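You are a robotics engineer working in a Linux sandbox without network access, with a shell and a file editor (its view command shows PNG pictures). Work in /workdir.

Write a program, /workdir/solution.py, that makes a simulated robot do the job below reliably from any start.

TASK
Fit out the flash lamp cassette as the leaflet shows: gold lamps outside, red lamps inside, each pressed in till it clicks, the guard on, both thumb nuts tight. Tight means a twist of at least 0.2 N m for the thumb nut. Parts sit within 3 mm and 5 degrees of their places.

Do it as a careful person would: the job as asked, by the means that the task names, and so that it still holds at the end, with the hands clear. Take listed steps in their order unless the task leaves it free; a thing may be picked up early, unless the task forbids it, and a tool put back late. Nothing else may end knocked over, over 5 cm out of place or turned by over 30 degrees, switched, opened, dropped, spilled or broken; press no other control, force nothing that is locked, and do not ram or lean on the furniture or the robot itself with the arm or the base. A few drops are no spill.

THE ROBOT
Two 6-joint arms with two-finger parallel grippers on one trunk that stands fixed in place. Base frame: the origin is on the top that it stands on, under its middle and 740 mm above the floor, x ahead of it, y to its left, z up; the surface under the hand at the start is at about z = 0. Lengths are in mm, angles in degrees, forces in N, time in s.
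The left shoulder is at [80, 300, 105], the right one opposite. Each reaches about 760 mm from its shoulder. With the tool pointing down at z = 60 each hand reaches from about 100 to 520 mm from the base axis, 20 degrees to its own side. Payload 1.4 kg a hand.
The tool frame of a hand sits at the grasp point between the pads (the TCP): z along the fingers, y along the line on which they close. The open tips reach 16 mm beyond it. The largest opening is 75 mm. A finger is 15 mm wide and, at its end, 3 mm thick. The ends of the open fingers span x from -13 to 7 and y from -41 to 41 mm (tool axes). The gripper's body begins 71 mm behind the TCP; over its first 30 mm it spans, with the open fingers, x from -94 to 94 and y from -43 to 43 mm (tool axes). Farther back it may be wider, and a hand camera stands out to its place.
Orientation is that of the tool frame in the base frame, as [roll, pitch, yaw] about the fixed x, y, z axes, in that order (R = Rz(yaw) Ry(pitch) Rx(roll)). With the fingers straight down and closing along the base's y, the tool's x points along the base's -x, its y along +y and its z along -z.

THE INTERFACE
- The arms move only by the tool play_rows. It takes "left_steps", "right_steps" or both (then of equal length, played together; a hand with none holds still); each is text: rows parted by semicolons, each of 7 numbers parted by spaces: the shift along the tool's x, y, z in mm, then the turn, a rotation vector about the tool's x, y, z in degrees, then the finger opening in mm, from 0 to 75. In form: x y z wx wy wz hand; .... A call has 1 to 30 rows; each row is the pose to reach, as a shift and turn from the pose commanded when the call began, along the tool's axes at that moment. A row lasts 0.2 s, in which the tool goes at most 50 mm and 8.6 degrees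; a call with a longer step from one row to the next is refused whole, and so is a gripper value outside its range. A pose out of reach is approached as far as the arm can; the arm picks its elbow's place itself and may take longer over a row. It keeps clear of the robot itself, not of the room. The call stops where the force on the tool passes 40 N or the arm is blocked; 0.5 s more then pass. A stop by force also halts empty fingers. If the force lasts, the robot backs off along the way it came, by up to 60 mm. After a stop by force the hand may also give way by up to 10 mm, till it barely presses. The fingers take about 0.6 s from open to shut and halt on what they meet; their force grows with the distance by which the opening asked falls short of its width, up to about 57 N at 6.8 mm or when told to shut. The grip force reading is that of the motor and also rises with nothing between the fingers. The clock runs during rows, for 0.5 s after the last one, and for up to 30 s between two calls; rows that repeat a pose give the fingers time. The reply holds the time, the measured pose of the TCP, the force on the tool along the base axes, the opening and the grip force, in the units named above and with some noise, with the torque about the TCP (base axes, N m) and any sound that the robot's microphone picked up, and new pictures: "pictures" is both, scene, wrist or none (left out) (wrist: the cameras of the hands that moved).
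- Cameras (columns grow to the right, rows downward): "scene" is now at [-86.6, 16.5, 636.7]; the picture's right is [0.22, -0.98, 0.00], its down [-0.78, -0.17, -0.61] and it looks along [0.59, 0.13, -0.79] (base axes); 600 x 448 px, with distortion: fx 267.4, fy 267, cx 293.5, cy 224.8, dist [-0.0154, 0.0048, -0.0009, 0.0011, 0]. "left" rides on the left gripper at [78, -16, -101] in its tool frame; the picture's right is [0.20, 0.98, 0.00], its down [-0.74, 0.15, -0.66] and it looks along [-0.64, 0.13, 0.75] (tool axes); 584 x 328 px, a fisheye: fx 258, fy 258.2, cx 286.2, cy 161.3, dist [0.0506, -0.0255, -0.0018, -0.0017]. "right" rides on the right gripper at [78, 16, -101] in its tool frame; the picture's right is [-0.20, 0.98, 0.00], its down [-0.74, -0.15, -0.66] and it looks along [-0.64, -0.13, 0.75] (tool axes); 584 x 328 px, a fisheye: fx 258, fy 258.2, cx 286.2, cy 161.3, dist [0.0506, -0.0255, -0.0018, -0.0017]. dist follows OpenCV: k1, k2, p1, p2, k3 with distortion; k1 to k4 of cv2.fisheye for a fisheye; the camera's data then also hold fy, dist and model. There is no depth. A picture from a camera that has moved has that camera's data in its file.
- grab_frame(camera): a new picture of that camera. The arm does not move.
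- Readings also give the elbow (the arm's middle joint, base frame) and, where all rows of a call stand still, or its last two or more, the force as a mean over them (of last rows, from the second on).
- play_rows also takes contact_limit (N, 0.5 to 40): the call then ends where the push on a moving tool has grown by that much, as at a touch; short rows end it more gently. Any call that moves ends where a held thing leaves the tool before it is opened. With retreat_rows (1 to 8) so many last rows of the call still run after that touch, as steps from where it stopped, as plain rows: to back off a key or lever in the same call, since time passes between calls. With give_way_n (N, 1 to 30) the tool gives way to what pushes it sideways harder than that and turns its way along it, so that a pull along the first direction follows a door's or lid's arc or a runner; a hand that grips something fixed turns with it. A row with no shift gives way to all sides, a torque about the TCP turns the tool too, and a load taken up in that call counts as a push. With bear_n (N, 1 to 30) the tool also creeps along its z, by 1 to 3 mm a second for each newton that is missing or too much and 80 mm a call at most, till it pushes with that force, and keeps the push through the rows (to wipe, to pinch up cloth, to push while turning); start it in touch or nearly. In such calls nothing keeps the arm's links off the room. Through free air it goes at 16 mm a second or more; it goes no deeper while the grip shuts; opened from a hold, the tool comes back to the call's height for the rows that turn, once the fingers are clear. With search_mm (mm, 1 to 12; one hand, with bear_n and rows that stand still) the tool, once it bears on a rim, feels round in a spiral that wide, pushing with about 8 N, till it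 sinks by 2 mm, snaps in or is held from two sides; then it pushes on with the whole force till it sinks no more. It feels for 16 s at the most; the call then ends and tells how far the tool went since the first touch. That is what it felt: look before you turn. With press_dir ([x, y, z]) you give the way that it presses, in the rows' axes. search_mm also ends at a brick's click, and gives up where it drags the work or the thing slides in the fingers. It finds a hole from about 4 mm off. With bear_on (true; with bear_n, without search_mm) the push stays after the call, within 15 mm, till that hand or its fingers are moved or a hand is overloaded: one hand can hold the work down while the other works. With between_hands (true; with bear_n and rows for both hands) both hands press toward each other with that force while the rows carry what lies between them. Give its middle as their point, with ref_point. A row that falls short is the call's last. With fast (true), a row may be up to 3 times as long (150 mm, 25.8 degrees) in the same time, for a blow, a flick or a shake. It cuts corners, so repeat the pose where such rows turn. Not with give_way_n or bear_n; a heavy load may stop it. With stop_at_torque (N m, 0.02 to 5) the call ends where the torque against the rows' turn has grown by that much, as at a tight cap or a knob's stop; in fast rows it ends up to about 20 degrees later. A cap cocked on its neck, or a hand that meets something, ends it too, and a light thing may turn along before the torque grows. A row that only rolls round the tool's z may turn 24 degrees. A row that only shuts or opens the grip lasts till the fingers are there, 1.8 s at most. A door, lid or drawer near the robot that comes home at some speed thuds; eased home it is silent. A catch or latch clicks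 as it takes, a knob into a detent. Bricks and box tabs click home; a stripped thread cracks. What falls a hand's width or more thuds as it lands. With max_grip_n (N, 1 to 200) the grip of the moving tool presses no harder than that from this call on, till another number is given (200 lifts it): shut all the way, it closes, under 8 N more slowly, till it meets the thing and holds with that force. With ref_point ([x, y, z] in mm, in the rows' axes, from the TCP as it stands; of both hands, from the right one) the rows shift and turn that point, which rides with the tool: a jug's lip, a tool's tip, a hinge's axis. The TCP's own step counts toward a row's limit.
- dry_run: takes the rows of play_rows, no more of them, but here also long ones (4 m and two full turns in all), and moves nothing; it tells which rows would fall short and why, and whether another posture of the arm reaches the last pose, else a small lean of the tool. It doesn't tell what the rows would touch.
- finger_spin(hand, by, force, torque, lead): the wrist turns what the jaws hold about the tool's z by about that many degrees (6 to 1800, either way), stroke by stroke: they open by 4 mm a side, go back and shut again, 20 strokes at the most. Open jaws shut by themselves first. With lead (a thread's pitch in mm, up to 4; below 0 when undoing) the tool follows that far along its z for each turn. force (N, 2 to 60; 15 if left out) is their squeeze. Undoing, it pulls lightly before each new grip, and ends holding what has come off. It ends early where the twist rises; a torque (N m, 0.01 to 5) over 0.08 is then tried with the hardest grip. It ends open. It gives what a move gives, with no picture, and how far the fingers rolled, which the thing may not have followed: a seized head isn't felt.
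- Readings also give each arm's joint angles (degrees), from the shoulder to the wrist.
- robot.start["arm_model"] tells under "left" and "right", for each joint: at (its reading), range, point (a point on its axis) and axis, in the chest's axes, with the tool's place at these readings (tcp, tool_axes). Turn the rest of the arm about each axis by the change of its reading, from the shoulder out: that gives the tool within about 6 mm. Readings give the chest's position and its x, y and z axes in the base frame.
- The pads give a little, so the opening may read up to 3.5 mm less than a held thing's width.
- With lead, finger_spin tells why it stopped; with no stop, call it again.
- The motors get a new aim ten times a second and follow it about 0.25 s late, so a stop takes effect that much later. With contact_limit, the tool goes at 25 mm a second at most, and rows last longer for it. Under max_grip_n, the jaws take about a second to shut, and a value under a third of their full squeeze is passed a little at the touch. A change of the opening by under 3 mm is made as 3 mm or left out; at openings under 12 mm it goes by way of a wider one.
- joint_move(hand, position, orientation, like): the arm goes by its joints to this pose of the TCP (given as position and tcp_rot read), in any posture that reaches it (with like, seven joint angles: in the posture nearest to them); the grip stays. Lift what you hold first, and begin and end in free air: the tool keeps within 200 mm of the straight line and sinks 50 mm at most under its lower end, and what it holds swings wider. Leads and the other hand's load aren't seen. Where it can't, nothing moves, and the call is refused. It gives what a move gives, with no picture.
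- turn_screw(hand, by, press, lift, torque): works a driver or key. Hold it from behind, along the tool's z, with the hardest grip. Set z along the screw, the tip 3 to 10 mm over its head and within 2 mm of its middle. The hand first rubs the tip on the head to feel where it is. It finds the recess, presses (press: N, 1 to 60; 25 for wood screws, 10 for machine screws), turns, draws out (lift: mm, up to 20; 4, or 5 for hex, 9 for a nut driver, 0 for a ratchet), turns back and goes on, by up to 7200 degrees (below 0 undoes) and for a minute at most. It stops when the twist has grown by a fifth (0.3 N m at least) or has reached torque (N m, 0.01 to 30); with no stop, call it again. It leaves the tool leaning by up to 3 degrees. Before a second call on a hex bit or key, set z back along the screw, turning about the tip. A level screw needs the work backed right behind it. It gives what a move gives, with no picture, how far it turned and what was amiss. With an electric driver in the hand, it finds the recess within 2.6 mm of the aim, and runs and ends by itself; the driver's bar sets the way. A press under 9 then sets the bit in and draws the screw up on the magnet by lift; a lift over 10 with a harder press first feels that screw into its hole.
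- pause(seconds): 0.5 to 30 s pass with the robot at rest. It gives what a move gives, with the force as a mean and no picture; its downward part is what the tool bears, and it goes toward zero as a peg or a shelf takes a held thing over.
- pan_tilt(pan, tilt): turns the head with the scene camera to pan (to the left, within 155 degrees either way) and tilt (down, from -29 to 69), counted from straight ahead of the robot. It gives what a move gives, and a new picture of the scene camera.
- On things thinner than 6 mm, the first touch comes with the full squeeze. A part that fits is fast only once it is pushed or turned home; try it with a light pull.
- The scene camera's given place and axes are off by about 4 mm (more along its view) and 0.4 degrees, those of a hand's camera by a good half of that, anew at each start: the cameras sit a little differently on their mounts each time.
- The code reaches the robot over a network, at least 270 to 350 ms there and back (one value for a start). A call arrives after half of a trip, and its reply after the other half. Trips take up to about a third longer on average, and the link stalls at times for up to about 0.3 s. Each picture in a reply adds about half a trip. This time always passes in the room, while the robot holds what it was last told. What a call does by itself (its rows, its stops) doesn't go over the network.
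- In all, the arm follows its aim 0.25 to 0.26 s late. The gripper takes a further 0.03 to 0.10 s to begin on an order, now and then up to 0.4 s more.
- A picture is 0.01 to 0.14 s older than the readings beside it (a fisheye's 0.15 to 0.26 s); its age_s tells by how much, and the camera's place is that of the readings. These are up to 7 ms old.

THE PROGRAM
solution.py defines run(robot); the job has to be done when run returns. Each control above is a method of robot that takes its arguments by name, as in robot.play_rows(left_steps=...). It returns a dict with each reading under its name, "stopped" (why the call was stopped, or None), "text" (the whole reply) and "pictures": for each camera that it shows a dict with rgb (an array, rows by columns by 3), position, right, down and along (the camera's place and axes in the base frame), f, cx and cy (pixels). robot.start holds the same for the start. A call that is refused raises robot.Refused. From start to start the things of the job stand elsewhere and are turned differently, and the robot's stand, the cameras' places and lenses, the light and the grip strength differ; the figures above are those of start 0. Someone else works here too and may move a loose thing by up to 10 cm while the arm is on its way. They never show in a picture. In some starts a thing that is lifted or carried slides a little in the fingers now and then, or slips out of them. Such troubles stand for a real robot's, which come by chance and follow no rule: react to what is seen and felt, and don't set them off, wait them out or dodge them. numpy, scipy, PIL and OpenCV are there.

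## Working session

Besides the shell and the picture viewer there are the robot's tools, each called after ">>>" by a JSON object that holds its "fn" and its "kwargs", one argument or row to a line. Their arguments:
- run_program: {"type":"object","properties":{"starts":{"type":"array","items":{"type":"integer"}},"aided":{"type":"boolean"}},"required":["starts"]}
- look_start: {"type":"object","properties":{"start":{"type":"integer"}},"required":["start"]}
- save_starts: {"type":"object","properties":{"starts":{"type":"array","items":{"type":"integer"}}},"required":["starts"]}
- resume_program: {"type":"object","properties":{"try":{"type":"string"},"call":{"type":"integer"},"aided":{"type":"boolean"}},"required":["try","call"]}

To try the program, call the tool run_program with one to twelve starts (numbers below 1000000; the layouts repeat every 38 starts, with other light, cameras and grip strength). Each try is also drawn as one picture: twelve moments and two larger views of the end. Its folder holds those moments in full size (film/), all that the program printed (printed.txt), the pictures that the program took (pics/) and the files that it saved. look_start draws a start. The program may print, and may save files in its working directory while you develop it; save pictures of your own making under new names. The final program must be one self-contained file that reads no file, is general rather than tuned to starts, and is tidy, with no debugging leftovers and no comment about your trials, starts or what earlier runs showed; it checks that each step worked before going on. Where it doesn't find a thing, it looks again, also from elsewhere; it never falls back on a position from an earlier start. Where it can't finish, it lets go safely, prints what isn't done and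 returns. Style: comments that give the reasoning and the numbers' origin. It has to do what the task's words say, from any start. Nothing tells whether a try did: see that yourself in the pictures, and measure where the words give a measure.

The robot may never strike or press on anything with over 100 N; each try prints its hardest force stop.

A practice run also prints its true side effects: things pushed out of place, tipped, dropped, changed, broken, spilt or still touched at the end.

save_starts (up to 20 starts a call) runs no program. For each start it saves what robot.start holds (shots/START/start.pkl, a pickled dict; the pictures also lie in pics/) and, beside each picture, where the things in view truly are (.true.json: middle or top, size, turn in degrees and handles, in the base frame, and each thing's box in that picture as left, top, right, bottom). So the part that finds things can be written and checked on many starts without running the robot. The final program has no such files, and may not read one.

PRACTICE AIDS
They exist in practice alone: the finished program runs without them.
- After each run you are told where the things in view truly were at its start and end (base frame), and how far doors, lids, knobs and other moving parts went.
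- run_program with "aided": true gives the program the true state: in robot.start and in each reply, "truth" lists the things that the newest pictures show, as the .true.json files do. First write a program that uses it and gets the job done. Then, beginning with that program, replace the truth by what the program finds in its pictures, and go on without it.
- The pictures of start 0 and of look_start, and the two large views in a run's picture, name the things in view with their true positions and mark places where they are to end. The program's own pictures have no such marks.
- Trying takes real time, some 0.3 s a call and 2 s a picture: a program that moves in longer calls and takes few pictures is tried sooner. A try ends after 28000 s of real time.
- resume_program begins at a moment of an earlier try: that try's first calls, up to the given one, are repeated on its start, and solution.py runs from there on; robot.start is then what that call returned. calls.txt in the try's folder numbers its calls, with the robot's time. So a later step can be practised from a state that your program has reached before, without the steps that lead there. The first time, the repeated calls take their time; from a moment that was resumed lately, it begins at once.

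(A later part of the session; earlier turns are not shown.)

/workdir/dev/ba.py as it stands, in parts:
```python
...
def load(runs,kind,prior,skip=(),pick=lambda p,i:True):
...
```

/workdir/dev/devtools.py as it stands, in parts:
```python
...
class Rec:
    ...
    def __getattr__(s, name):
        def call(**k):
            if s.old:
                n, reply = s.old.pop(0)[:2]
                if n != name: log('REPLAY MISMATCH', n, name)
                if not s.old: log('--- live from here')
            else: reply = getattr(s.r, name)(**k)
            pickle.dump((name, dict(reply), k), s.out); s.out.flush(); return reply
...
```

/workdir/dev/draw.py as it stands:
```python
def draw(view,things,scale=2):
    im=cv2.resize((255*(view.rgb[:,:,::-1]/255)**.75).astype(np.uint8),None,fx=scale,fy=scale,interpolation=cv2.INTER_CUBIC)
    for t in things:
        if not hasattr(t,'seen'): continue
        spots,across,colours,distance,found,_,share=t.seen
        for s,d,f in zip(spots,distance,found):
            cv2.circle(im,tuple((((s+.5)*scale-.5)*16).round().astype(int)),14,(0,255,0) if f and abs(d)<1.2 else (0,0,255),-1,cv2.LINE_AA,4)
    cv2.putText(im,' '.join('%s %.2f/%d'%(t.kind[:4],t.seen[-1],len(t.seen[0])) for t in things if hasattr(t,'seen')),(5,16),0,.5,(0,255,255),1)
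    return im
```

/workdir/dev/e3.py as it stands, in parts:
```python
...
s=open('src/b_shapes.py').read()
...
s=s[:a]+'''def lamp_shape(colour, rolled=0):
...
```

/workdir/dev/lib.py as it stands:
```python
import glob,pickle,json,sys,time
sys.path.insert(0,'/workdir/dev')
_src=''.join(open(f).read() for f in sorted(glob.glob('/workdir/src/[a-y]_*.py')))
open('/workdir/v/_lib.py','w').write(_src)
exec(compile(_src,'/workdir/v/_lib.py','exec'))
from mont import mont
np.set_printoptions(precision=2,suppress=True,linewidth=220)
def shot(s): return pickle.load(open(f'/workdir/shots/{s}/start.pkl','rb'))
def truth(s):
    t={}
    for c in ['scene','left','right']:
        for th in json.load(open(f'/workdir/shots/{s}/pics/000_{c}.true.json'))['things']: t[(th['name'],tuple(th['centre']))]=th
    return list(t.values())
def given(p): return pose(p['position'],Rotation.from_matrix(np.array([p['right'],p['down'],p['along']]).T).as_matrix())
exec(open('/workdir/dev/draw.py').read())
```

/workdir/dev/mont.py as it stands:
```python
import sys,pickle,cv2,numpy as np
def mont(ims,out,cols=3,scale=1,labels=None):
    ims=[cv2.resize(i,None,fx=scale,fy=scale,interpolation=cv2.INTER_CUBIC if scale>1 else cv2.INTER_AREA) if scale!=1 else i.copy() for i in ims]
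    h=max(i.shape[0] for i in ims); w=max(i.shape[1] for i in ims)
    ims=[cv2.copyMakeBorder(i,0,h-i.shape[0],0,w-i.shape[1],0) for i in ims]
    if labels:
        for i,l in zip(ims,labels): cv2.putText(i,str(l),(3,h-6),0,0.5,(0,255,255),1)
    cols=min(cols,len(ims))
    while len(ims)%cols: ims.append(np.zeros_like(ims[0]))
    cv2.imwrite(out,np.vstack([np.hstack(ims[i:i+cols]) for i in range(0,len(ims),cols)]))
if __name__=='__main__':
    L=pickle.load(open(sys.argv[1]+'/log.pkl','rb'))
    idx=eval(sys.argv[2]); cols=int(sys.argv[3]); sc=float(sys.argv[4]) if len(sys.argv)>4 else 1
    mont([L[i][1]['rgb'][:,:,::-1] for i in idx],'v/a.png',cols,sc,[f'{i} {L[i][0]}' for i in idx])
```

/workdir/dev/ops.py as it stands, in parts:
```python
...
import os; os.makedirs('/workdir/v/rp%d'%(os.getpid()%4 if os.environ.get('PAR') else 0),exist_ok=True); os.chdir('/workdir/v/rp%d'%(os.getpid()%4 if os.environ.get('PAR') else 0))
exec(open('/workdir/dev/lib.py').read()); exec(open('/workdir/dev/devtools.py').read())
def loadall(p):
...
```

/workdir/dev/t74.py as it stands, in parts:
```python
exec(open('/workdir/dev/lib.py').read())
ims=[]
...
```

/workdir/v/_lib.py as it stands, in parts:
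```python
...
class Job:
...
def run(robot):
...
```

```bash
cd /workdir && sed -n 499,530p runs/035_start1/log.txt | grep -v ^find | cut -c1-150; echo; grep -n -m3 -B3 refused runs/035_start12/log.txt | cut -c1-150; awk '/DROPPED nut/{f=1} f' runs/035_start12/log.txt | grep -vE "^find|refused" | cut -c1-160 | head -44; python3 - <<'P'
import pickle,collections,re
f=open('/workdir/runs/035_start12/rec.pkl','rb'); C=collections.Counter()
while True:
    try: r=pickle.load(f)
    except EOFError: break
    if r[0]=='dry_run' and 'fall short' in r[1]['text']: C[re.sub(r'[\d.]+','#',r[1]['text'])[:200]]+=1
for k,v in C.most_common(4): print(v,k)
P
```

```text
  pic 080 find gold 0.77/102 | gold [270 290  20]/-71/174 err [-9.   0.8 -3. ]
  askew [225.2 381.4   6.  296.8 200.3  28. ]
  [ 774.6] l  3 [257.3 404.8 135.1] F [1.2 0.2 0.6] w 29.5 g 0 tw 0.04    
PLAN gold left RELAY cost 1.8 TOPPLED [ 0.1 -0.2 -1. ] [-0.  -0.1 -1. ] [261.  290.8] -> [200. 160.]
  [ 780.4] l 14 [239.8 339.5  45. ] F [ 0.1 -1.2  0.2] w 29.5 g 0 tw 0.03    
  pic 081 see gold 0.92/178 | gold [270 290  20]/-71/174 err [-10.5   1.8  -1.1]
  [ 784.1] l 13 [242.2 336.6  16.7] F [-0.3 -0.3  5.3] w 29.4 g 0 tw 0.01    
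  [ 785.8] l  3 [247.2 338.1  16.4] F [0.3 0.1 4.5] w 10.8 g 54 tw -0.01    
  [ 789.2] l 12 [245.2 338.6  25.5] F [ 0.2  0.2 -0.8] w 10.8 g 52 tw -0.02    
  [ 791.1] l  5 [242.1 343.5  46.4] F [ 0.1 -1.2 -1.7] w 10.8 g 53 tw 0.02    
  [ 793.0] l  5 [241.7 343.7 101.3] F [ 0.3 -0.5 -1.8] w 10.8 g 53 tw 0.02    
  [ 795.9] l 10 [223.7 199.8  94.8] F [ 2.2 -0.5  0.5] w 10.8 g 53 tw 0.05    
  [ 797.8] l  5 [224.4 201.6  43.7] F [-1.  -0.7  1.2] w 10.8 g 52 tw 0.01    
  [ 799.5] l  5 [222.6 201.   16. ] F [-2.8 -0.8 17.5] w 10.8 g 53 tw -0.01  stopped in row 5 (left hand): the force on the tool passed its limit at 4
TROUBLE the left arm was stopped in row 5 (left hand): the force on the tool passed its limit at 40 N (the readings are from after the stop); the comm
  [ 802.7] l 12 [221.3 201.7  25.4] F [ 0.3  0.5 -0.9] w 10.8 g 54 tw -0.02    
  [ 804.6] l  5 [221.  204.7  47.4] F [-0.5 -0.6 -1.8] w 10.8 g 53 tw 0.01    
  [ 806.5] l  5 [220.4 204.6  95.9] F [ 0.3  0.1 -1.9] w 10.8 g 53 tw -0.01    
  [ 813.4] l 30 [178.8 297.   95.3] F [1.6 0.4 0.7] w 10.8 g 53 tw -0.02    
  [ 815.4] l  5 [176.9 297.4  42.8] F [-0.5  0.8  0.4] w 10.8 g 53 tw -0.01    
  [ 817.3] l  5 [174.9 300.3  15.6] F [ 0.2 -0.1  5.2] w 11.0 g 53 tw 0.03    
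  [ 819.0] l  3 [168.8 303.2  16.3] F [-1.5  0.2  5.4] w 29.8 g 0 tw -0.01    
  [ 820.9] l  5 [165.3 302.7  39.7] F [-0.4 -0.8 -1.5] w 30.0 g 0 tw -0.01    
  [ 822.9] l  5 [165.6 303.   93.1] F [-0.2  0.  -1.7] w 30.0 g 0 tw 0.00    
  [ 825.0] l  6 [216.3 240.5 153. ] F [-0.6  1.2 -2.2] w 74.6 g 0 tw 0.04    
  pic 082 see cass 0.92/129 | 
  pic 083 find gold 0.98/121 | 
  pic 084 find gold 0.97/120 | 

700-find nut 1.00 shape 0 33
701-  pic 115 find nut 1.00/33 | nut [109 175   9]/13/0 err [-4.2  1.2 -0. ]
702-  [1108.4] r  3 [ 66.2 168.7 110.1] F [ 0.3 -0.1  0.7] w 43.9 g 0 tw -0.00    
703:  refused row 4 of 5 + 1 spare 5 [109.5 176.9  16.5] [212.4]
704:  refused row 3 of 5 + 1 spare 5 [100.1 177.2  16.5] [193.3]
705:  refused row 4 of 5 + 1 spare 5 [109.5 176.   16.5] [211.2]
DROPPED nut [ 49.1 -15.6   0.   85. ] at [276.2 264.3] [([286.0, 282.0, 11.0], 98.0, 45), ([328.0, -10.0, 53.0], 83.0, 0)] time 1352.2
  [1354.2] l  5 [253.6 251.2 152.2] F [ 1.9 -0.6  1.6] w 75.0 g 0 tw 0.00    
  pic 139 see cass 0.42/89 guar 0.69/143 |  guar in cass [-1. -1. 50.] tilt 0 err [-0.   0.4 -0.3]
  pic 140 find nut 0.96/24 | nut [286 282  11]/98/45 err [-3.9 -0.7 -1.1]
  pic 141 find nut 0.91/33 | nut [286 282  11]/98/45 err [-3.   1.4 -2. ]
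  [1357.0] l  3 [252.6 250.2 152.2] F [-0.1  0.1 -0.2] w 43.9 g 0 tw 0.02    
PLAN nut left RELAY cost 1.6 TOPPLED [-0.2 -0.5 -0.9] [ 0.3  0.  -1. ] [283.  283.4] -> [329.2 320. ]
  [1367.5] l 20 [286.1 291.8  39.7] F [ 0.1  0.7 -0.1] w 43.9 g 0 tw -0.01    
  pic 142 see nut 0.91/58 | nut [286 282  11]/98/45 err [-3.4  1.4 -2. ]
  [1371.3] l 13 [282.4 281.8  19.1] F [1.7 3.2 3.5] w 43.9 g 0 tw -0.04    
  [1373.0] l  3 [281.7 280.9  19.1] F [1.1 1.8 3.1] w 25.6 g 57 tw 0.01    
  tips at 1.0
  pic 143 see nut 0.87/45 | nut [287 282  11]/99/46 err [-4.2  0.8 -2. ]
  [1375.1] l  5 [286.9 292.1  39.9] F [-0.8 -1.4 -1.6] w 25.6 g 57 tw 0.00    
  [1377.1] l  5 [287.2 291.9  92.4] F [ 0.4 -0.1 -1.9] w 25.6 g 57 tw 0.02    
  [1380.8] l 14 [312.5 320.1  99.2] F [2.3 0.6 0.9] w 25.6 g 57 tw 0.02    
  [1382.8] l  5 [309.  320.   40.7] F [-0.1  0.6  1.3] w 25.6 g 57 tw -0.00    
  [1384.7] l  5 [311.8 320.5  17.5] F [-2.2  0.2  9.8] w 25.6 g 58 tw 0.00    
  [1386.3] l  3 [311.9 326.1  18.3] F [-2.6  1.   8.3] w 43.6 g 0 tw 0.02    
  [1388.2] l  5 [303.9 325.5  42.4] F [ 0.7  0.1 -1.3] w 43.6 g 0 tw 0.00    
  [1390.1] l  5 [303.1 325.3  91.6] F [-0.4 -0.  -1.3] w 43.6 g 0 tw -0.01    
  [1393.0] l 10 [234.7 534.8 132.5] F [-1.7 -2.3 -1.7] w 43.6 g 0 tw -0.02    
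stock: cassette 0.88 [330. 110.] leaflet 1.00 [572. 166.]
   nut 1.00 306,319
  [1397.9] l 10 [261.5 319.9 107.2] F [3.3 1.  1.5] w 74.7 g 0 tw 0.02    
  pic 144 find nut 1.00/32 | nut [311 322  11]/31/45 err [-6.4 -1.9 -2. ]
  [1400.5] l  3 [261.4 320.1 107.2] F [-0.4  0.2 -0.3] w 43.6 g 0 tw 0.05    
PLAN nut left home cost 0.0 {'_pitch': 0.0} [304.6 320.1] -> [322.2 238.5] 190.0
  [1405.0] l 14 [300.3 318.6  41.7] F [ 0.1 -0.3 -0.1] w 43.6 g 0 tw 0.01    
  pic 145 see nut 1.00/47 | nut [311 322  11]/31/45 err [-5.4 -0.6 -2. ]
  [1408.7] l 13 [302.1 319.6  16.9] F [1.1 0.  3.2] w 43.6 g 0 tw -0.01    
  [1410.4] l  3 [301.8 319.8  16.9] F [0.5 0.2 3.1] w 27.3 g 57 tw -0.02    
  tips at 0.3
  pic 146 see nut 0.73/30 | nut [311 322  11]/32/46 err [-5.7 -0.3 -2. ]
  [1412.6] l  5 [301.7 319.3  39.4] F [ 0.5  0.2 -1.4] w 27.3 g 56 tw 0.01    
  [1414.5] l  5 [301.1 319.5  91. ] F [ 0.   0.2 -1.3] w 27.3 g 58 tw -0.00    
  [1417.8] l 12 [323.  235.1 103.4] F [2.3 0.5 0.5] w 27.3 g 56 tw -0.03    
  pic 147 see cass 0.46/118 guar 0.92/196 nut 0.90/30 |  guar in cass [-1. -1. 50.] tilt 0 err [ 0.   0.4 -0.3] nut in cass [128.  -2.  97.] tilt 46 err [-2.   
  [1421.5] l 12 [322.3 234.7  82.5] F [-0.9  0.3 -0.9] w 27.3 g 57 tw 0.02    
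  pic 148 see cass 0.70/137 guar 0.83/196 nut 0.87/30 |  guar in cass [-1. -1. 50.] tilt 0 err [ 0.   0.4 -0.4] nut in cass [126.  -1.  76.] tilt 46 err [-1.5  
over [ 0.  0. 16.] [-0.5  0.5 16.1] in hand [-0.9  0.5 -0.   0.2 -0.1  0. ]
  [1425.1] l 12 [322.5 234.2  75. ] F [0.1 0.2 0.1] w 27.3 g 57 tw 0.02    
  pic 149 see cass 0.70/145 guar 0.70/199 nut 0.90/29 |  guar in cass [-1. -1. 50.] tilt 0 err [ 0.   0.4 -0.4] nut in cass [127.  -2.  69.] tilt 46 err [-2.3  
over [0. 0. 8.] [-0.3  0.1  8.8] in hand [-0.9  0.5 -0.   0.2 -0.2  0. ]
39 right hand would fall short: row #, #, # (row #: the arm would meet the robot's body; short by # mm and # degrees; no clear posture reaches the last pose from here)
21 right hand would fall short: row #, # (row #: the arm would meet the robot's body; short by # mm and # degrees; no clear posture reaches the last pose from here)
1 right hand would fall short: row #, #, # (row #: the arm would meet the robot's body; short by # mm and # degrees; another posture of the arm reaches the last pose)
```

```bash
cd /workdir && cat > dev/rp.py <<'P'
# offline replay of a recorded try with the current sources: exec this, then job=replay('035_start17', t_end, 'x11')
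import os; os.chdir('/workdir/v')
exec(open('/workdir/dev/lib.py').read()); exec(open('/workdir/dev/devtools.py').read())
class Stop(BaseException): pass
class Tape:
    class Refused(Exception): pass
    def __init__(s,d,t):
        s.f=open('/workdir/runs/%s/rec.pkl'%d,'rb'); s.start=pickle.load(s.f)[1]; s.t=t
    def __getattr__(s,n):
        def call(**k):
            r=pickle.load(s.f)
            if r[0]!=n: print('MISMATCH',n,r[0],r[1].get('time')); raise Stop
            if r[1].get('time',0)>s.t: raise Stop
            return r[1]
        return call
JOBS=[]; _ji=Job.__init__
def _keep(s,r): _ji(s,r); JOBS.append(s)
Job.__init__=_keep; Rec=lambda r:r; keep=lambda *a:None; mark=lambda *a:None
def replay(d,t,x=None):
    if x: exec(open('/workdir/dev/%s.py'%x).read(),globals())
    try: run(Tape(d,t))
    except Stop: pass
    return JOBS[-1]
P
sed -n 225,236p runs/035_start17/log.txt | cut -c1-160
```

```text
  [ 320.9] r 17 [ 233.3 -541.3  134.8] F [ 0.1 -0.  -0.6] w 30.0 g 0 tw -0.04    
stock: cassette 0.86 [264. -43.] leaflet 1.00 [604. 122.]
   gold 0.83 450,-308 gold 0.81 504,7 guard 0.97 432,349 guard 0.76 408,358 nut 1.00 222,385 nut 0.97 162,115 nut 0.83 510,319 red 0.81 417,-308 red 0.75 660,-2
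  [ 327.0] r 12 [ 402.4 -206.4   99.6] F [-3.7 -0.3 -1.2] w 74.5 g 0 tw 0.02    
find red 0.98 shape 2 146
  pic 039 find red 0.98/152 | red [ 403 -308    8]/-92/90 err [-0.9  6.9  1. ]
  [ 329.4] r  3 [ 402.6 -207.2   99.7] F [1.3 0.2 0.6] w 30.0 g 0 tw 0.01    
NO PLAN
  [ 339.5] r 22 [ 591.5 -350.2   88.4] F [-5.1  1.  -1.7] w 74.9 g 0 tw -0.01    
find red 1.00 shape 0 103
  pic 040 find red 0.99/103 | red [ 641 -254    9]/-113/0 err [-3.5 13.4 -0. ]
  [ 341.8] r  3 [ 592.2 -350.3   89.5] F [-1.8  0.3 -0.6] w 30.4 g 0 tw -0.00    
```

```bash
cd /workdir; ls; wc -l src/*; cat dev/rp.py; cat dev/b.sh; cat dev/final.sh
```

```text
__pycache__
dev
dump.py
pics
runs
shots
solution.py
src
start0
v
   115 src/a_geometry.py
   172 src/b_shapes.py
   199 src/c_vision.py
    93 src/d_linkage.py
   155 src/e_filter.py
    69 src/f_arm.py
   150 src/g_motion.py
   221 src/h_parts.py
    85 src/i_bench.py
   189 src/j_plan.py
   481 src/k_job.py
  1929 total
# offline replay of a recorded try with the current sources: exec this, then job=replay('035_start17', t_end, 'x11')
import os; os.chdir('/workdir/v')
exec(open('/workdir/dev/lib.py').read()); exec(open('/workdir/dev/devtools.py').read())
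class Stop(BaseException): pass
class Tape:
    class Refused(Exception): pass
    def __init__(s,d,t):
        s.f=open('/workdir/runs/%s/rec.pkl'%d,'rb'); s.start=pickle.load(s.f)[1]; s.t=t
    def __getattr__(s,n):
        def call(**k):
            r=pickle.load(s.f)
            if r[0]!=n: print('MISMATCH',n,r[0],r[1].get('time')); raise Stop
            if r[1].get('time',0)>s.t: raise Stop
            return r[1]
        return call
JOBS=[]; _ji=Job.__init__
def _keep(s,r): _ji(s,r); JOBS.append(s)
Job.__init__=_keep; Rec=lambda r:r; keep=lambda *a:None; mark=lambda *a:None
def replay(d,t,x=None):
    if x: exec(open('/workdir/dev/%s.py'%x).read(),globals())
    try: run(Tape(d,t))
    except Stop: pass
    return JOBS[-1]
# dev build: bash dev/b.sh [RUN to replay]
cd /workdir; (cat src/[a-y]_*.py dev/devtools.py; echo "REPLAY='$(ls -d /workdir/runs/${1:-001}* | head -1)/rec.pkl'") > solution.py
# final build: no DEV lines, no devtools
cd /workdir; cat src/[a-y]_*.py | grep -v '# DEV$' > solution.py
python3 - <<'P'
import ast,re,builtins,collections
s=open('/workdir/solution.py').read(); t=ast.parse(s)
print(len(s.splitlines()),'lines; long:',[(i+1,len(l)) for i,l in enumerate(s.splitlines()) if len(l)>120])
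words=collections.Counter(re.findall(r'[A-Za-z_]\w*',re.sub(r'(?s)""".*?"""|#[^\n]*','',s)))
defs={n.name for n in ast.walk(t) if isinstance(n,(ast.FunctionDef,ast.ClassDef))}|{n.id for n in ast.walk(t) if isinstance(n,ast.Name) and isinstance(n.ctx,ast.Store)}|{n.attr for n in ast.walk(t) if isinstance(n,ast.Attribute) and isinstance(n.ctx,ast.Store)}|{a.arg for a in ast.walk(t) if isinstance(a,ast.arg)}|{(a.asname or a.name) for n in ast.walk(t) if isinstance(n,(ast.Import,ast.ImportFrom)) for a in n.names}|{h.name for h in ast.walk(t) if isinstance(h,ast.ExceptHandler)}
print('used once:',[d for d in defs if d and words[d]==1])
print('undefined:',{n.id for n in ast.walk(t) if isinstance(n,ast.Name)}-defs-set(dir(builtins)))
print('suspect:',re.findall(r'.*\b(?:DEV|truth|open\(|pickle|trial|debug|TODO)\b.*',s))
P
```

```bash
cd /workdir; cat src/h_parts* src/i_bench*
```

```text
# ---------------------------------------------------------------- the parts and their grips

SEEN_FROM_AFAR = np.array([8, 8, 0.3, 0.1, 0.1, 3])     # the scene camera's errors; the table fixes the rest
MOVED = np.array([60, 60, 0, 0, 0, 25])                 # someone may move a thing by up to 10 cm
ASKEW = np.array([0, 0, 25, 5, 10, 0])                  # a fallen part may lie on the cassette or lean on it


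def outside(points, frame, extent):
    """How far points are outside an upright box: half its length and width, and its top."""
    local = (points - frame[:3, 3]) @ frame[:3, :3]
    return np.maximum(np.maximum(np.abs(local[..., 0]) - extent[0], np.abs(local[..., 1]) - extent[1]),
                      local[..., 2] - extent[2])


def grip_poses(spots, yaw, pitch, roll, width, level):
    """Tool poses, in a part's frame, with the spots in the middle of the pads and the shut
    fingers' tips on the table, `level` below. The table thus fixes how deep the grip is."""
    tools = hand_pose(np.zeros(3), yaw, pitch, roll)
    # A finger's middle line starts 0.75 mm off the tool's axis at the tip and slants at 0.44.
    middle_line = carry(tools, np.array([[0.75, 0, TIP], [0.75 - 0.44, 0, TIP - 1]]))
    tip, upward = middle_line[:, 0], middle_line[:, 1] - middle_line[:, 0]
    corners = carry(tools, finger_tips(width))
    depth = (spots[:, 2] + level + corners[..., 2].min(1) - tip[:, 2]) / upward[:, 2]
    return pose(spots - tip - depth[:, None] * upward) @ tools


# How to handle a part that lies in one way: the turns that leave it looking the same, the tool
# poses that hold it, their costs, and those that lay it down again, upright or nearer to that.
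Rest = namedtuple("Rest", "turns grips costs releases")


class Piece(Thing):
    """A thing of the job. Each sort states, in its own frame:

    level: the frame's height when it lies on the table
    extent: half its length and width, and its top
    turns: the turns that leave it looking the same
    least_score: a search that scores less has found something else
    """
    level, turns = 0.0, pose(rotation=turn(np.outer([0, 180], Z)))
    askew = False       # whether it lies on something other than the table

    @property
    def shapes(self):
        """The shapes in which it may be found lying."""
        return [self.shape]

    def distance(self, points):
        return outside(points, self.at(), self.extent)

    def alike(self, frame):
        """Of the poses that look like this one, the nearest to its own."""
        frames = frame @ self.turns
        return frames[length(gap(self.at(), frames)[:, 3:]).argmin()]


class Cassette(Piece):
    least_score, guard = 0.35, None

    @property
    def pattern(self):
        return "guarded" if self.guard else "cassette"

    def marks(self):
        """What tells its place in a picture: the guard hides most of its edges."""
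        return [self, self.guard] if self.guard else [self]

    @property
    def extent(self):
        return 135.0, 104.0, BAR_TOP + STRIP_TOP + NUT_TOP if self.guard else STUD_TOP


class Part(Piece):
    """A piece to be fitted. Each sort also states:

    grips, grip_costs: the ways to hold it, and how much worse each is than the best
    seat_costs: how much worse again each is for seating it
    width, opening: of the fingers on it, and round it
    shove: how far it may lie off when the jaws have shut on it, as a shift and a turn
    play: how far it may creep in the jaws from one look to the next
    slip: how far it may slide in the jaws and still be held
    rim: how high over its place it first touches the cassette
    entered: a height over its place that it gets below only by the right way in
    pins: the points that have to meet the cassette
    way_in: the poses, from its place, through which it is let down till it touches
    """
    seat_costs, way_in = 0, [pose(-2 * Z)]

    def __init__(self, estimate, kind, bench, place):
        super().__init__(estimate, kind)
        self.bench, self.cassette, self.place = bench, bench.cassette, pose(place)
        self.done = self.overturned = False
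        self.rests = {self.shape: Rest(self.turns, self.grips, self.grip_costs, self.grips)}
        self.rests.update(self.toppled_rests())

    def toppled_rests(self):
        """The other ways in which it can lie after a fall, as (shape, rest)."""
        return []

    @property
    def pattern(self):
        return "askew " + self.kind if self.askew else self.kind

    @property
    def shapes(self):
        # Of two that look alike, the first is believed. What lies askew is just taken as it comes.
        return [SHAPES[self.kind]] if self.askew else list(self.rests)[::-1 if self.overturned else 1]

    @property
    def upright(self):
        return self.shape is SHAPES[self.kind]

    def on_table(self, frame):
        return flat_pose(*frame[:2, 3], self.level, heading(frame[:3, 0]))

    def expect(self, frame, askew=False):
        """Take it to lie upright at a place that is known only roughly."""
        self.shape, self.askew = SHAPES[self.kind], askew
        self.put(self.on_table(frame), SEEN_FROM_AFAR + askew * ASKEW)

    def lose(self):
        """Take it to lie somewhere below where it was last, and note that place."""
        self.expect(self.at())
        self.bench.mislaid[self.kind] = self.at()

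    def seat(self):
        return self.cassette.at() @ self.place

    def off_seat(self):
        """How far each of its pins is from where it belongs, in the seat's axes."""
        return carry(inverse(self.seat()) @ self.at(), self.pins) - self.pins

    def corners(self):
        long, wide, top = self.extent
        return grid((-long, 0, long), (-wide, 0, wide), (-self.level, top))


class Lamp(Part):
    level, extent, least_score = CAP_HALF_HEIGHT, (LAMP_HALF, CAP_HALF_WIDTH, CAP_HALF_HEIGHT), 0.45
    width, opening, rim, entered = 11.0, 30.0, 14.0, 5.5    # 2 on the clips, 8 on the wall behind them
    pins = grid((-98, 98), [0], [0])
    shove, play, slip = np.array([[2, 1, 0.2, 0.2, 0.1, 0.7], [1.5, 0.1, 0.15, 0, 0.2, 0.1], [4, 0.3, 3, 0, 3, 0.5]])
    # The walls leave it 1 mm of play lengthwise, less than the camera's error. So the near cap
    # goes in first and is drawn back against its wall; then the far one follows.
    way_in = [pose((x, 0, z)) @ about(-98 * X, -tilt * Y) for x, z, tilt in ((2, 2, 3.5), (-5.5, 0, 3.5), (-4, -2, 0))]
    # Held off its middle toward the camera, both caps show. The round tube lets the hand lean.
    _back, _pitch, _roll = grid((30, 42, 54, 66), range(-10, 31, 5), range(-24, 25, 6)).T
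    grips = grip_poses(tube_axis() - np.outer(_back, X), 0, _pitch, _roll, width, level)
    _lean = ((_pitch - 12) / 25) ** 2 + (_roll / 17) ** 2
    grip_costs = ((_back - 40) / 35) ** 2 + _lean
    # With more lean a finger hides the far cap; held farther back, it tips in the jaws when pressed.
    seat_costs = 3 * ((_lean > 0.75) | (_back > 60))

    @property
    def name(self):
        return self.kind + " lamp"

    def toppled_rests(self):
        # It may lie on either side, or upside down, when it looks as it does upright. Turned by
        # 75 degrees, well past its caps' edges at 48, it falls onto their next face.
        # The hand leans one way to take it and the other way to let it go.
        end, back, pitch, lean = grid(ENDS, (30, 42, 54), (0, 10, 20), (24, 30)).T
        for rolled, side in ((-1, -1), (1, 1), (0, 1)):
            spots = tube_axis(rolled) - np.outer(end * back, X)
            grips = grip_poses(spots, 90 - 90 * end, pitch, end * side * lean, self.width, self.level)
            releases = raised(about(tube_axis(rolled), -75 * side * X) @ grips, 5)
            turns = pose()[None] if rolled else self.turns
            yield lamp_shape(self.kind, rolled), Rest(turns, grips, ((pitch - 10) / 25) ** 2, releases)


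class Guard(Part):
    name = "guard"
    extent, least_score = (135.0, 98.0, HANDLE_TOP), 0.4
    width, opening, rim, entered = 13.7, 40.0, STUD_TOP - BAR_TOP, 4.0
    pins = grid((-STUD_X, STUD_X), [0], [0])
    shove, play, slip = np.array([[1, 2, 0.2, 0.1, 0.1, 0.7], [0.1, 0.7, 0.2, 0.3, 0.3, 0.1], [0.5, 4, 3, 3, 2, 1]])
    # By the handle, between two wires; at its middle it hangs level. A hand that leans across
    # the handle tilts it, but reaches farther: that will do to fetch it nearer.
    _back, _pitch, _roll = grid((0, SLOT_PITCH), range(-10, 31, 4), range(-15, 16, 5)).T
    grips = grip_poses(np.outer(-_back, Y) + 12 * Z, 90, _pitch, _roll, width, 0)
    grip_costs = (_back / 35) ** 2 + ((_pitch - 8) / 25) ** 2 + (_roll / 8) ** 2
    seat_costs = np.where(_roll == 0, 0, np.inf)


class Nut(Part):
    name = "thumb nut"
    extent, least_score = (NUT_RADIUS, NUT_RADIUS, NUT_TOP), 0.8
    width, opening, rim, entered = 25.6, 44.0, 4.0, 2.0
    turns = pose(rotation=turn(np.outer(np.arange(0, -360, -10), Z)))      # clockwise, as it tightens
    pins, down = np.zeros((1, 3)), BAR_TOP + STRIP_TOP      # down: its height when tight
    shove, play, slip = np.array([[2, 1, 0.2, 0, 0, 0], [0.5, 0.1, 0.15, 0.1, 0.2, 0], [4, 0.5, 3, 1, 4, 0]])
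    _pitch = np.arange(-40.0, 41, 5)
    # Fingers that point back lie nearly flat: they hold it as well 8 mm nearer to their tips,
    # and so reach it right beside a column.
    grips = grip_poses(np.outer(8 * ramp(_pitch, 0, -25), X) + NUT_MIDDLE * Z, 0, _pitch, 0, width, 0)
    grip_costs = (_pitch / 22) ** 2

    def toppled_rests(self):
        # It may lean on its collar, stand on its rim or lie on its head. A hand near the table can
        # turn it by 76 degrees, which tips it from its head onto its rim and from there upright.
        # The table: its tilt, the height of its head's middle, the turn back and the height then.
        side, pitch = grid((0, 180), range(-38, 39, 4)).T
        for tilt, height, back, then in ((45, 13, 45, 12.5), (90, 13.4, 76, 14), (180, 5.5, 76, 14)):
            for yaw in [0] if tilt == 180 else range(0, 360, 60):
                frame, middle = flat_pose(0, 0, 0, yaw), height * Z
                shape = nut_shape(frame @ pose(middle, turn(Y * tilt)) @ pose(-NUT_MIDDLE * Z))
                grips = grip_poses(np.tile(middle, (len(side), 1)), side, pitch, 0, self.width, 0)
                releases = raised(about(middle, -Y * back) @ grips, then - height)
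                yield shape, Rest(self.turns if tilt == 180 else pose()[None], frame @ grips, 0 * pitch, releases)


SORTS = {"red": Lamp, "gold": Lamp, "guard": Guard, "nut": Nut}

# The leaflet's steps in its order, with each part's place in the cassette's frame.
# A nut's place is where it rests on the stud's thread, before it is turned.
STEPS = ([("red", (0, SLOT_PITCH * slot, SEAT_Z)) for slot in (0, -1, 1)]
         + [("gold", (0, SLOT_PITCH * slot, SEAT_Z)) for slot in (-2, 2)]
         + [("guard", (0, 0, BAR_TOP))]
         + [("nut", (STUD_X * end, 0, STUD_TOP - Nut.rim)) for end in ENDS])


# ---------------------------------------------------------------- the bench

Sighting = namedtuple("Sighting", "kind score frame")


class Bench:
    """What stands and lies on the table, as far as the pictures have told."""

    LOW, HIGH = np.array([0, -680]), np.array([720, 740])   # all that the arms can reach ahead
    CELL = 5

    def __init__(self, estimate, arms):
        self.cassette, self.arms = Cassette(estimate, "cassette"), arms
        self.leaflet, self.leaflet_score = None, 0.0
        self.loose = []
        self.mislaid = {}       # by kind, where a part has fallen or was put aside after a mishap
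        xs, ys = (np.arange(low, high, self.CELL) for low, high in zip(self.LOW, self.HIGH))
        self.cells = grid(xs, ys, [10]).reshape(len(xs), len(ys), 3)
        self.seen = np.zeros((len(xs), len(ys)), bool)
        self.bare = ~self.seen      # what has never been in a picture passes as bare

    def on_cassette(self, frame):
        return self.cassette.distance(frame[:3, 3]) < 0

    def at_cassette(self, part):
        """Whether a part may be touching the cassette."""
        return self.cassette.distance(carry(part.at(), part.corners())).min() < 10

    def sight(self, view, camera, kind, count, low=LOW, high=HIGH):
        """The parts of one kind that a picture shows on the table."""
        sort = SORTS[kind]
        found = search(view, camera, kind, sort.level, low, high, count)
        return [Sighting(kind, score, frame) for score, frame in found
                if score > sort.least_score and not self.on_cassette(frame)]

    def chart(self, view, camera):
        """Note the leaflet's place, and where the table is bare."""
        score, frame = search(view, camera, "leaflet", 0, (480, -450), (720, 450), step=4)[0]
        if score > self.leaflet_score:
            self.leaflet, self.leaflet_score = frame, score
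        table = cv2.blur(view.plan_view(camera, self.cells[:, 0, 0], self.cells[0, :, 1], 0, "table"), (3, 3))
        self.bare = np.where(np.abs(table) > 0.1, table > 0, self.bare)
        self.seen |= table > 0.3

    def unseen_spots(self):
        """Spots about 11 cm apart over the table, those first round which the least has been seen bare."""
        unseen = ~self.seen & (self.clearance(self.cells) > 9)
        spots = np.s_[26:-22:22, 33:-22:22]
        shares = cv2.blur(unseen.astype(np.float32), (23, 23))
        return self.cells[spots].reshape(-1, 3)[np.argsort(-shares[spots].ravel())]

    def clearance(self, points):
        """How far points are from the table and all that stands on it."""
        distances = [points[..., 2], self.cassette.distance(points)]
        # The head's pole and the arms' columns.
        distances += [length((points - foot)[..., :2]) - 48 for foot in [0, *(arm.foot() for arm in self.arms)]]
        # The leaflet is 420 mm wide and 265 high, and leans back by 28 degrees or more.
        across, front, up = np.moveaxis((points - self.leaflet[:3, 3]) @ self.leaflet[:3, :3], -1, 0)
        distances.append(np.maximum.reduce([np.abs(across) - 220, 0.88 * front + 0.47 * up - 5, up - 265]))
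        return np.minimum.reduce(distances)

    def others(self, part):
        """The sightings of all loose parts but this one."""
        return [other for other in self.loose if other.kind != part.kind or apart(other.frame, part.at()) > 25]

    def loose_clearance(self, points, but):
        """How far points are from the loose parts, leaving out the one in hand."""
        distance = np.full(points.shape[:-1], np.inf)
        for kind, _, frame in self.others(but):
            distance = np.minimum(distance, outside(points, frame, SORTS[kind].extent))
        return distance

    def free_spots(self, part):
        """Poses at which a part can lie with room for the fingers all round it."""
        bare = self.bare | (part.distance(self.cells) < 22)     # 22 takes in its shadow
        bare &= (self.loose_clearance(self.cells, part) > 0) & (self.clearance(self.cells) > 9)
        room = cv2.distanceTransform(bare.astype(np.uint8), cv2.DIST_L2, 3) * self.CELL
        yaws = [0] if part.kind == "nut" else range(0, 180, 15)
        x, y, yaw = grid(range(140, 500, 20), range(-400, 520, 20), yaws).T
        spots = pose(np.column_stack([x, y, np.full_like(x, part.level)]), turn(np.outer(yaw, Z)))
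        outline = grid(*[np.linspace(-half, half, int(half / 10) + 2) for half in part.extent[:2]], [0])
        rows, columns = np.moveaxis((carry(spots, outline)[..., :2] - self.LOW) / self.CELL, -1, 0)
        return spots[map_coordinates(room, [rows, columns], order=0).min(1) >= 20]
```

```bash
cd /workdir; cat src/j_plan*
```

```text
# ---------------------------------------------------------------- planning

# A move of one part: the tool is at source @ grip when it takes it and at target @ grip when it
# lets go. The target is the part's seat if `home`, else a stop on the table. `sweep` is the
# angle of one stroke on a nut.
Plan = namedtuple("Plan", "cost arm grip source target home sweep")
NO_PLAN = Plan(np.inf, *[None] * 6)


class Planner:
    """Chooses arms, grips and ways. Costs are about 0 for the best and 1 for the barely possible."""

    HOVER = 25          # the last look before a grip is taken from this far back
    RELAY_COST = 1.5    # for laying a part down on the way and taking it anew

    def __init__(self, bench, arms):
        self.bench, self.arms = bench, arms
        self.shunned = []   # (arm, tool pose, cost) for the poses that have failed or been refused

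    def shun(self, plan):
        """Rather take the part in some other way next time."""
        self.shunned.append((plan.arm, plan.source @ plan.grip, 0.5))

    def strain(self, arm, tools, points, opening, part=None):
        """How awkward tool poses are for an arm: infinite where it cannot take them.
        If they hold a `part` on the table, the fingers need room beside it too."""
        room = arm.room(tools)
        strain, able = np.full(room.shape, np.inf), room > 2
        if not able.any():
            return strain
        corners = carry(tools[able], points)
        # A few mm too near to its own body is left for the controller to judge.
        clear = np.minimum(self.bench.clearance(corners).min(-1), arm.own_room(tools[able], opening) + 7)
        cost = np.where(clear > 3, ramp(room[able], 12, 2) ** 2 + ramp(clear, 25, 3) ** 2, np.inf)
        for other, tool, penalty in self.shunned:
            if other is arm:
                cost[length(carry(tools[able], arm.body) - carry(tool, arm.body)).max(-1) < 14] += penalty
        if part is not None:
            # Sightings may be false or some mm off, so a part's neighbours never rule a pose out.
            tips, backs = (carry(tools[able], points(opening)) for points in (finger_tips, finger_backs))
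            cost += 2 * ramp(self.bench.loose_clearance(np.concatenate([corners, tips], 1), part).min(-1), 12, -5)
            cost += 2 * ramp(self.bench.cassette.distance(np.concatenate([backs, tips], 1)).min(-1), 6, -3)
        strain[able] = cost
        return strain

    @staticmethod
    def varied(arm, tool, draws, leans, yaws):
        """A pose turned and leaned outward about its TCP, and drawn in toward the arm's column."""
        place = tool[:3, 3]
        out = unit((place - arm.linkage.foot) * (1, 1, 0))
        return (pose(np.outer(-draws, out)) @ about(place, np.outer(leans, np.cross(out, Z)))
                @ about(place, np.outer(yaws, Z)) @ tool)

    def near(self, arm, tool):
        """The pose nearest to this one that the arm takes with ease."""
        changes = grid(range(-120, 400, 10), range(-20, 50, 4), (-25, -10, 0, 10, 25))
        tools = self.varied(arm, tool, *changes.T)
        cost = length(changes * (1, 3, 3)) + 25 * self.strain(arm, tools, self.carried(arm), arm.width)
        if np.isinf(cost.min()):
            raise Trouble(f"the {arm.side} arm has no room near a pose that it needs")
        return tools[cost.argmin()]

    def lookout(self, arm, tool, back):
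        """A pose, as like this one as may be, from which the open hand's camera has the place of
        its TCP in full view: `back` beyond the fingers, and somewhat ahead or aside. None if there is none."""
        leans, yaws, ahead, aside = grid(range(-40, 50, 10), range(-120, 121, 15), (0, 40), range(-120, 121, 40)).T
        tools = self.varied(arm, tool, 0 * leans, leans, yaws) @ pose(np.column_stack([ahead, aside, 0 * ahead]))
        tools = backed(tools, back)
        cost = ((leans / 30) ** 2 + (yaws / 60) ** 2 - ahead / 200 + (aside / 80) ** 2
                + 2 * self.strain(arm, tools, np.concatenate([arm.body, finger_tips(75)]), 75))
        return tools[cost.argmin()] if np.isfinite(cost.min()) else None

    @staticmethod
    def carried(arm):
        load = carry(arm.load.local(), arm.load.corners()) if arm.load else np.zeros((0, 3))
        return np.concatenate([arm.body, finger_tips(arm.width), load])

    def route(self, arm, goal):
        """Postures that lead to a goal posture: straight, or drawn in to pass what is in the way."""
        first, last = (np.r_[angles[0], arm.cruise[1:5], angles[5]] for angles in (arm.angles, goal))
        routes, lacks = [[goal], [last, goal], [first, goal], [first, last, goal]], []
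        for postures in routes:
            path = arm.joint_path(postures)
            corners = carry(arm.at(angles=path), self.carried(arm))
            clear = np.array([self.bench.clearance(corners).min(-1), arm.linkage.own_room(path, arm.width),
                              corners[..., 2].min(-1) - 20])        # loose parts are 20 mm high at the most
            # The way may be as tight as its ends are, but no tighter.
            lacks.append((clear[:, [0, -1]].min(1).clip(max=18) - clear.min(1)).max())
            if lacks[-1] < 2:
                break
        return routes[np.argmin(lacks)]

    def holds(self, arm, part, frames, grips, rise=0):
        """The strain of holding a part at these poses, by pose and grip, and of getting there:
        down by `rise`, or else along the fingers."""
        tools = frames[..., None, :, :] @ grips
        before = raised(tools, rise) if rise else backed(tools, self.HOVER)
        return np.maximum(self.strain(arm, tools, arm.body, part.opening, None if rise else part),
                          self.strain(arm, before, arm.body, part.opening))

    def seatings(self, arm, part):
        """The cost of seating a part and the sweep of its strokes, by turn and grip."""
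        strain = self.holds(arm, part, part.seat() @ part.turns, part.grips, part.rim + 20) + part.seat_costs
        if part.kind != "nut":
            return strain, np.zeros(strain.shape)
        # A nut takes six turns, so long strokes are worth a lot. Its `turns` are 10 degrees apart.
        steps = np.arange(5, 20)
        total = np.cumsum([np.roll(strain, -step, 0) for step in range(20)], 0)[steps]
        costs = (total + 19) / steps[:, None, None] - 1
        return costs.min(0), 10.0 * steps[costs.argmin(0)]

    def plan(self, part, relay=True, rather=None):
        """The best next move for a part that lies on the table. `rather` is an arm that is there already."""
        rest = part.rests[part.shape]
        takes = {arm: self.holds(arm, part, part.at() @ rest.turns, rest.grips) + 0.5 * (arm is not rather)
                 for arm in self.arms}
        seatings = {arm: self.seatings(arm, part) for arm in self.arms}
        plans = [NO_PLAN]
        for arm, (seating, sweeps) in seatings.items() if part.upright and not part.askew else ():
            costs = takes[arm].min(0) + seating.min(0) + part.grip_costs
            grip = costs.argmin()
            source, target = takes[arm][:, grip].argmin(), seating[:, grip].argmin()
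            plans.append(Plan(costs[grip], arm, part.grips[grip], part.at() @ part.turns[source],
                              part.seat() @ part.turns[target], True, sweeps[target, grip]))
        if relay and min(plan.cost for plan in plans) > self.RELAY_COST + 1:
            plans += self.relays(part, takes, seatings)
        return min(plans, key=lambda plan: plan.cost)

    def allowed_plan(self, part, arm):
        """The best plan, now that an arm is over the part. Only the controller knows just how far
        it keeps the arms from the robot's body, so it is asked: first with some mm to spare."""
        known = len(self.shunned)
        for spare in (5, 2, 0):
            del self.shunned[known:]
            for _ in range(20):
                plan = self.plan(part, rather=arm)
                if plan is NO_PLAN:
                    break
                take, leave = plan.source @ plan.grip, plan.target @ plan.grip
                over = (raised if plan.home else backed)(leave, self.HOVER)
                stroke = part.turns[np.linspace(0, plan.sweep / 10, 1 + int(plan.sweep / 20)).astype(int)]
                if plan.arm is not arm or (self.allows(arm, backed(take, self.HOVER), take[None], spare)
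                                           and self.allows(arm, over, plan.target @ stroke @ plan.grip, spare)):
                    return plan
        return NO_PLAN

    def allows(self, arm, first, tools, spare):
        """Whether the arm would travel to the first pose and go on to the others, even if these were
        `spare` nearer to its column. If not, the pose at fault is shunned."""
        way = arm.linkage.forward(arm.joint_path(self.route(arm, arm.angles_for(first)))[4::5])
        nearer = pose(spare * unit((arm.foot() - first[:3, 3]) * (1, 1, 0)))
        row = arm.first_short([*way, *map(arm.aim, nearer @ tools)])
        if row is not None:
            self.shunned.append((arm, tools[max(row - len(way), 0)], np.inf))
            log('  refused row', row, 'of', len(way), '+', len(tools), 'spare', spare, tools[0][:3, 3], arm.own_room(tools[:1], arm.width))  # DEV
        return row is None

    def set_down(self, arm):
        """The tool pose that lays the part in hand on a free spot nearby, or else back where it lay."""
        part = arm.load
        frames = (self.bench.free_spots(part)[:, None] @ part.turns[::3 if part.kind == "nut" else 1]).reshape(-1, 4, 4)
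        frames = np.concatenate([frames, [arm.plan.source]])
        costs = self.holds(arm, part, frames, arm.plan.grip[None])[:, 0] + apart(frames, arm.plan.source) / 300
        costs[-1] = 10
        return frames[costs.argmin()] @ arm.plan.grip

    def relays(self, part, takes, seatings):
        """For each arm, the best move to a stop on the table from which one of them can seat the part."""
        spots = self.bench.free_spots(part)
        spots = spots[::len(spots) // 120 + 1]      # that many are choice enough
        if not len(spots):
            return []
        rest, frames = part.rests[part.shape], spots[:, None] @ part.turns
        stops = {arm: self.holds(arm, part, frames, part.grips) for arm in self.arms}
        onward = np.min([(stops[arm].min(1) + seatings[arm][0].min(0) + part.grip_costs).min(1)
                         for arm in self.arms], 0)
        onward += (apart(spots, part.at()) + apart(spots, part.seat())) / 2000
        plans = []
        for arm in self.arms:
            leaves = stops[arm] if part.upright else self.holds(arm, part, frames, rest.releases)
            # Laying a part down takes no exact grip, so the grip counts half.
            costs = takes[arm].min(0) + leaves.min(1) + rest.costs / 2 + onward[:, None] + self.RELAY_COST
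            spot, grip = np.unravel_index(costs.argmin(), costs.shape)
            source = part.at() @ rest.turns[takes[arm][:, grip].argmin()]
            target = frames[spot, leaves[spot, :, grip].argmin()] @ rest.releases[grip] @ inverse(rest.grips[grip])
            plans.append(Plan(costs[spot, grip], arm, rest.grips[grip], source, target, False, 0))
        return plans
```

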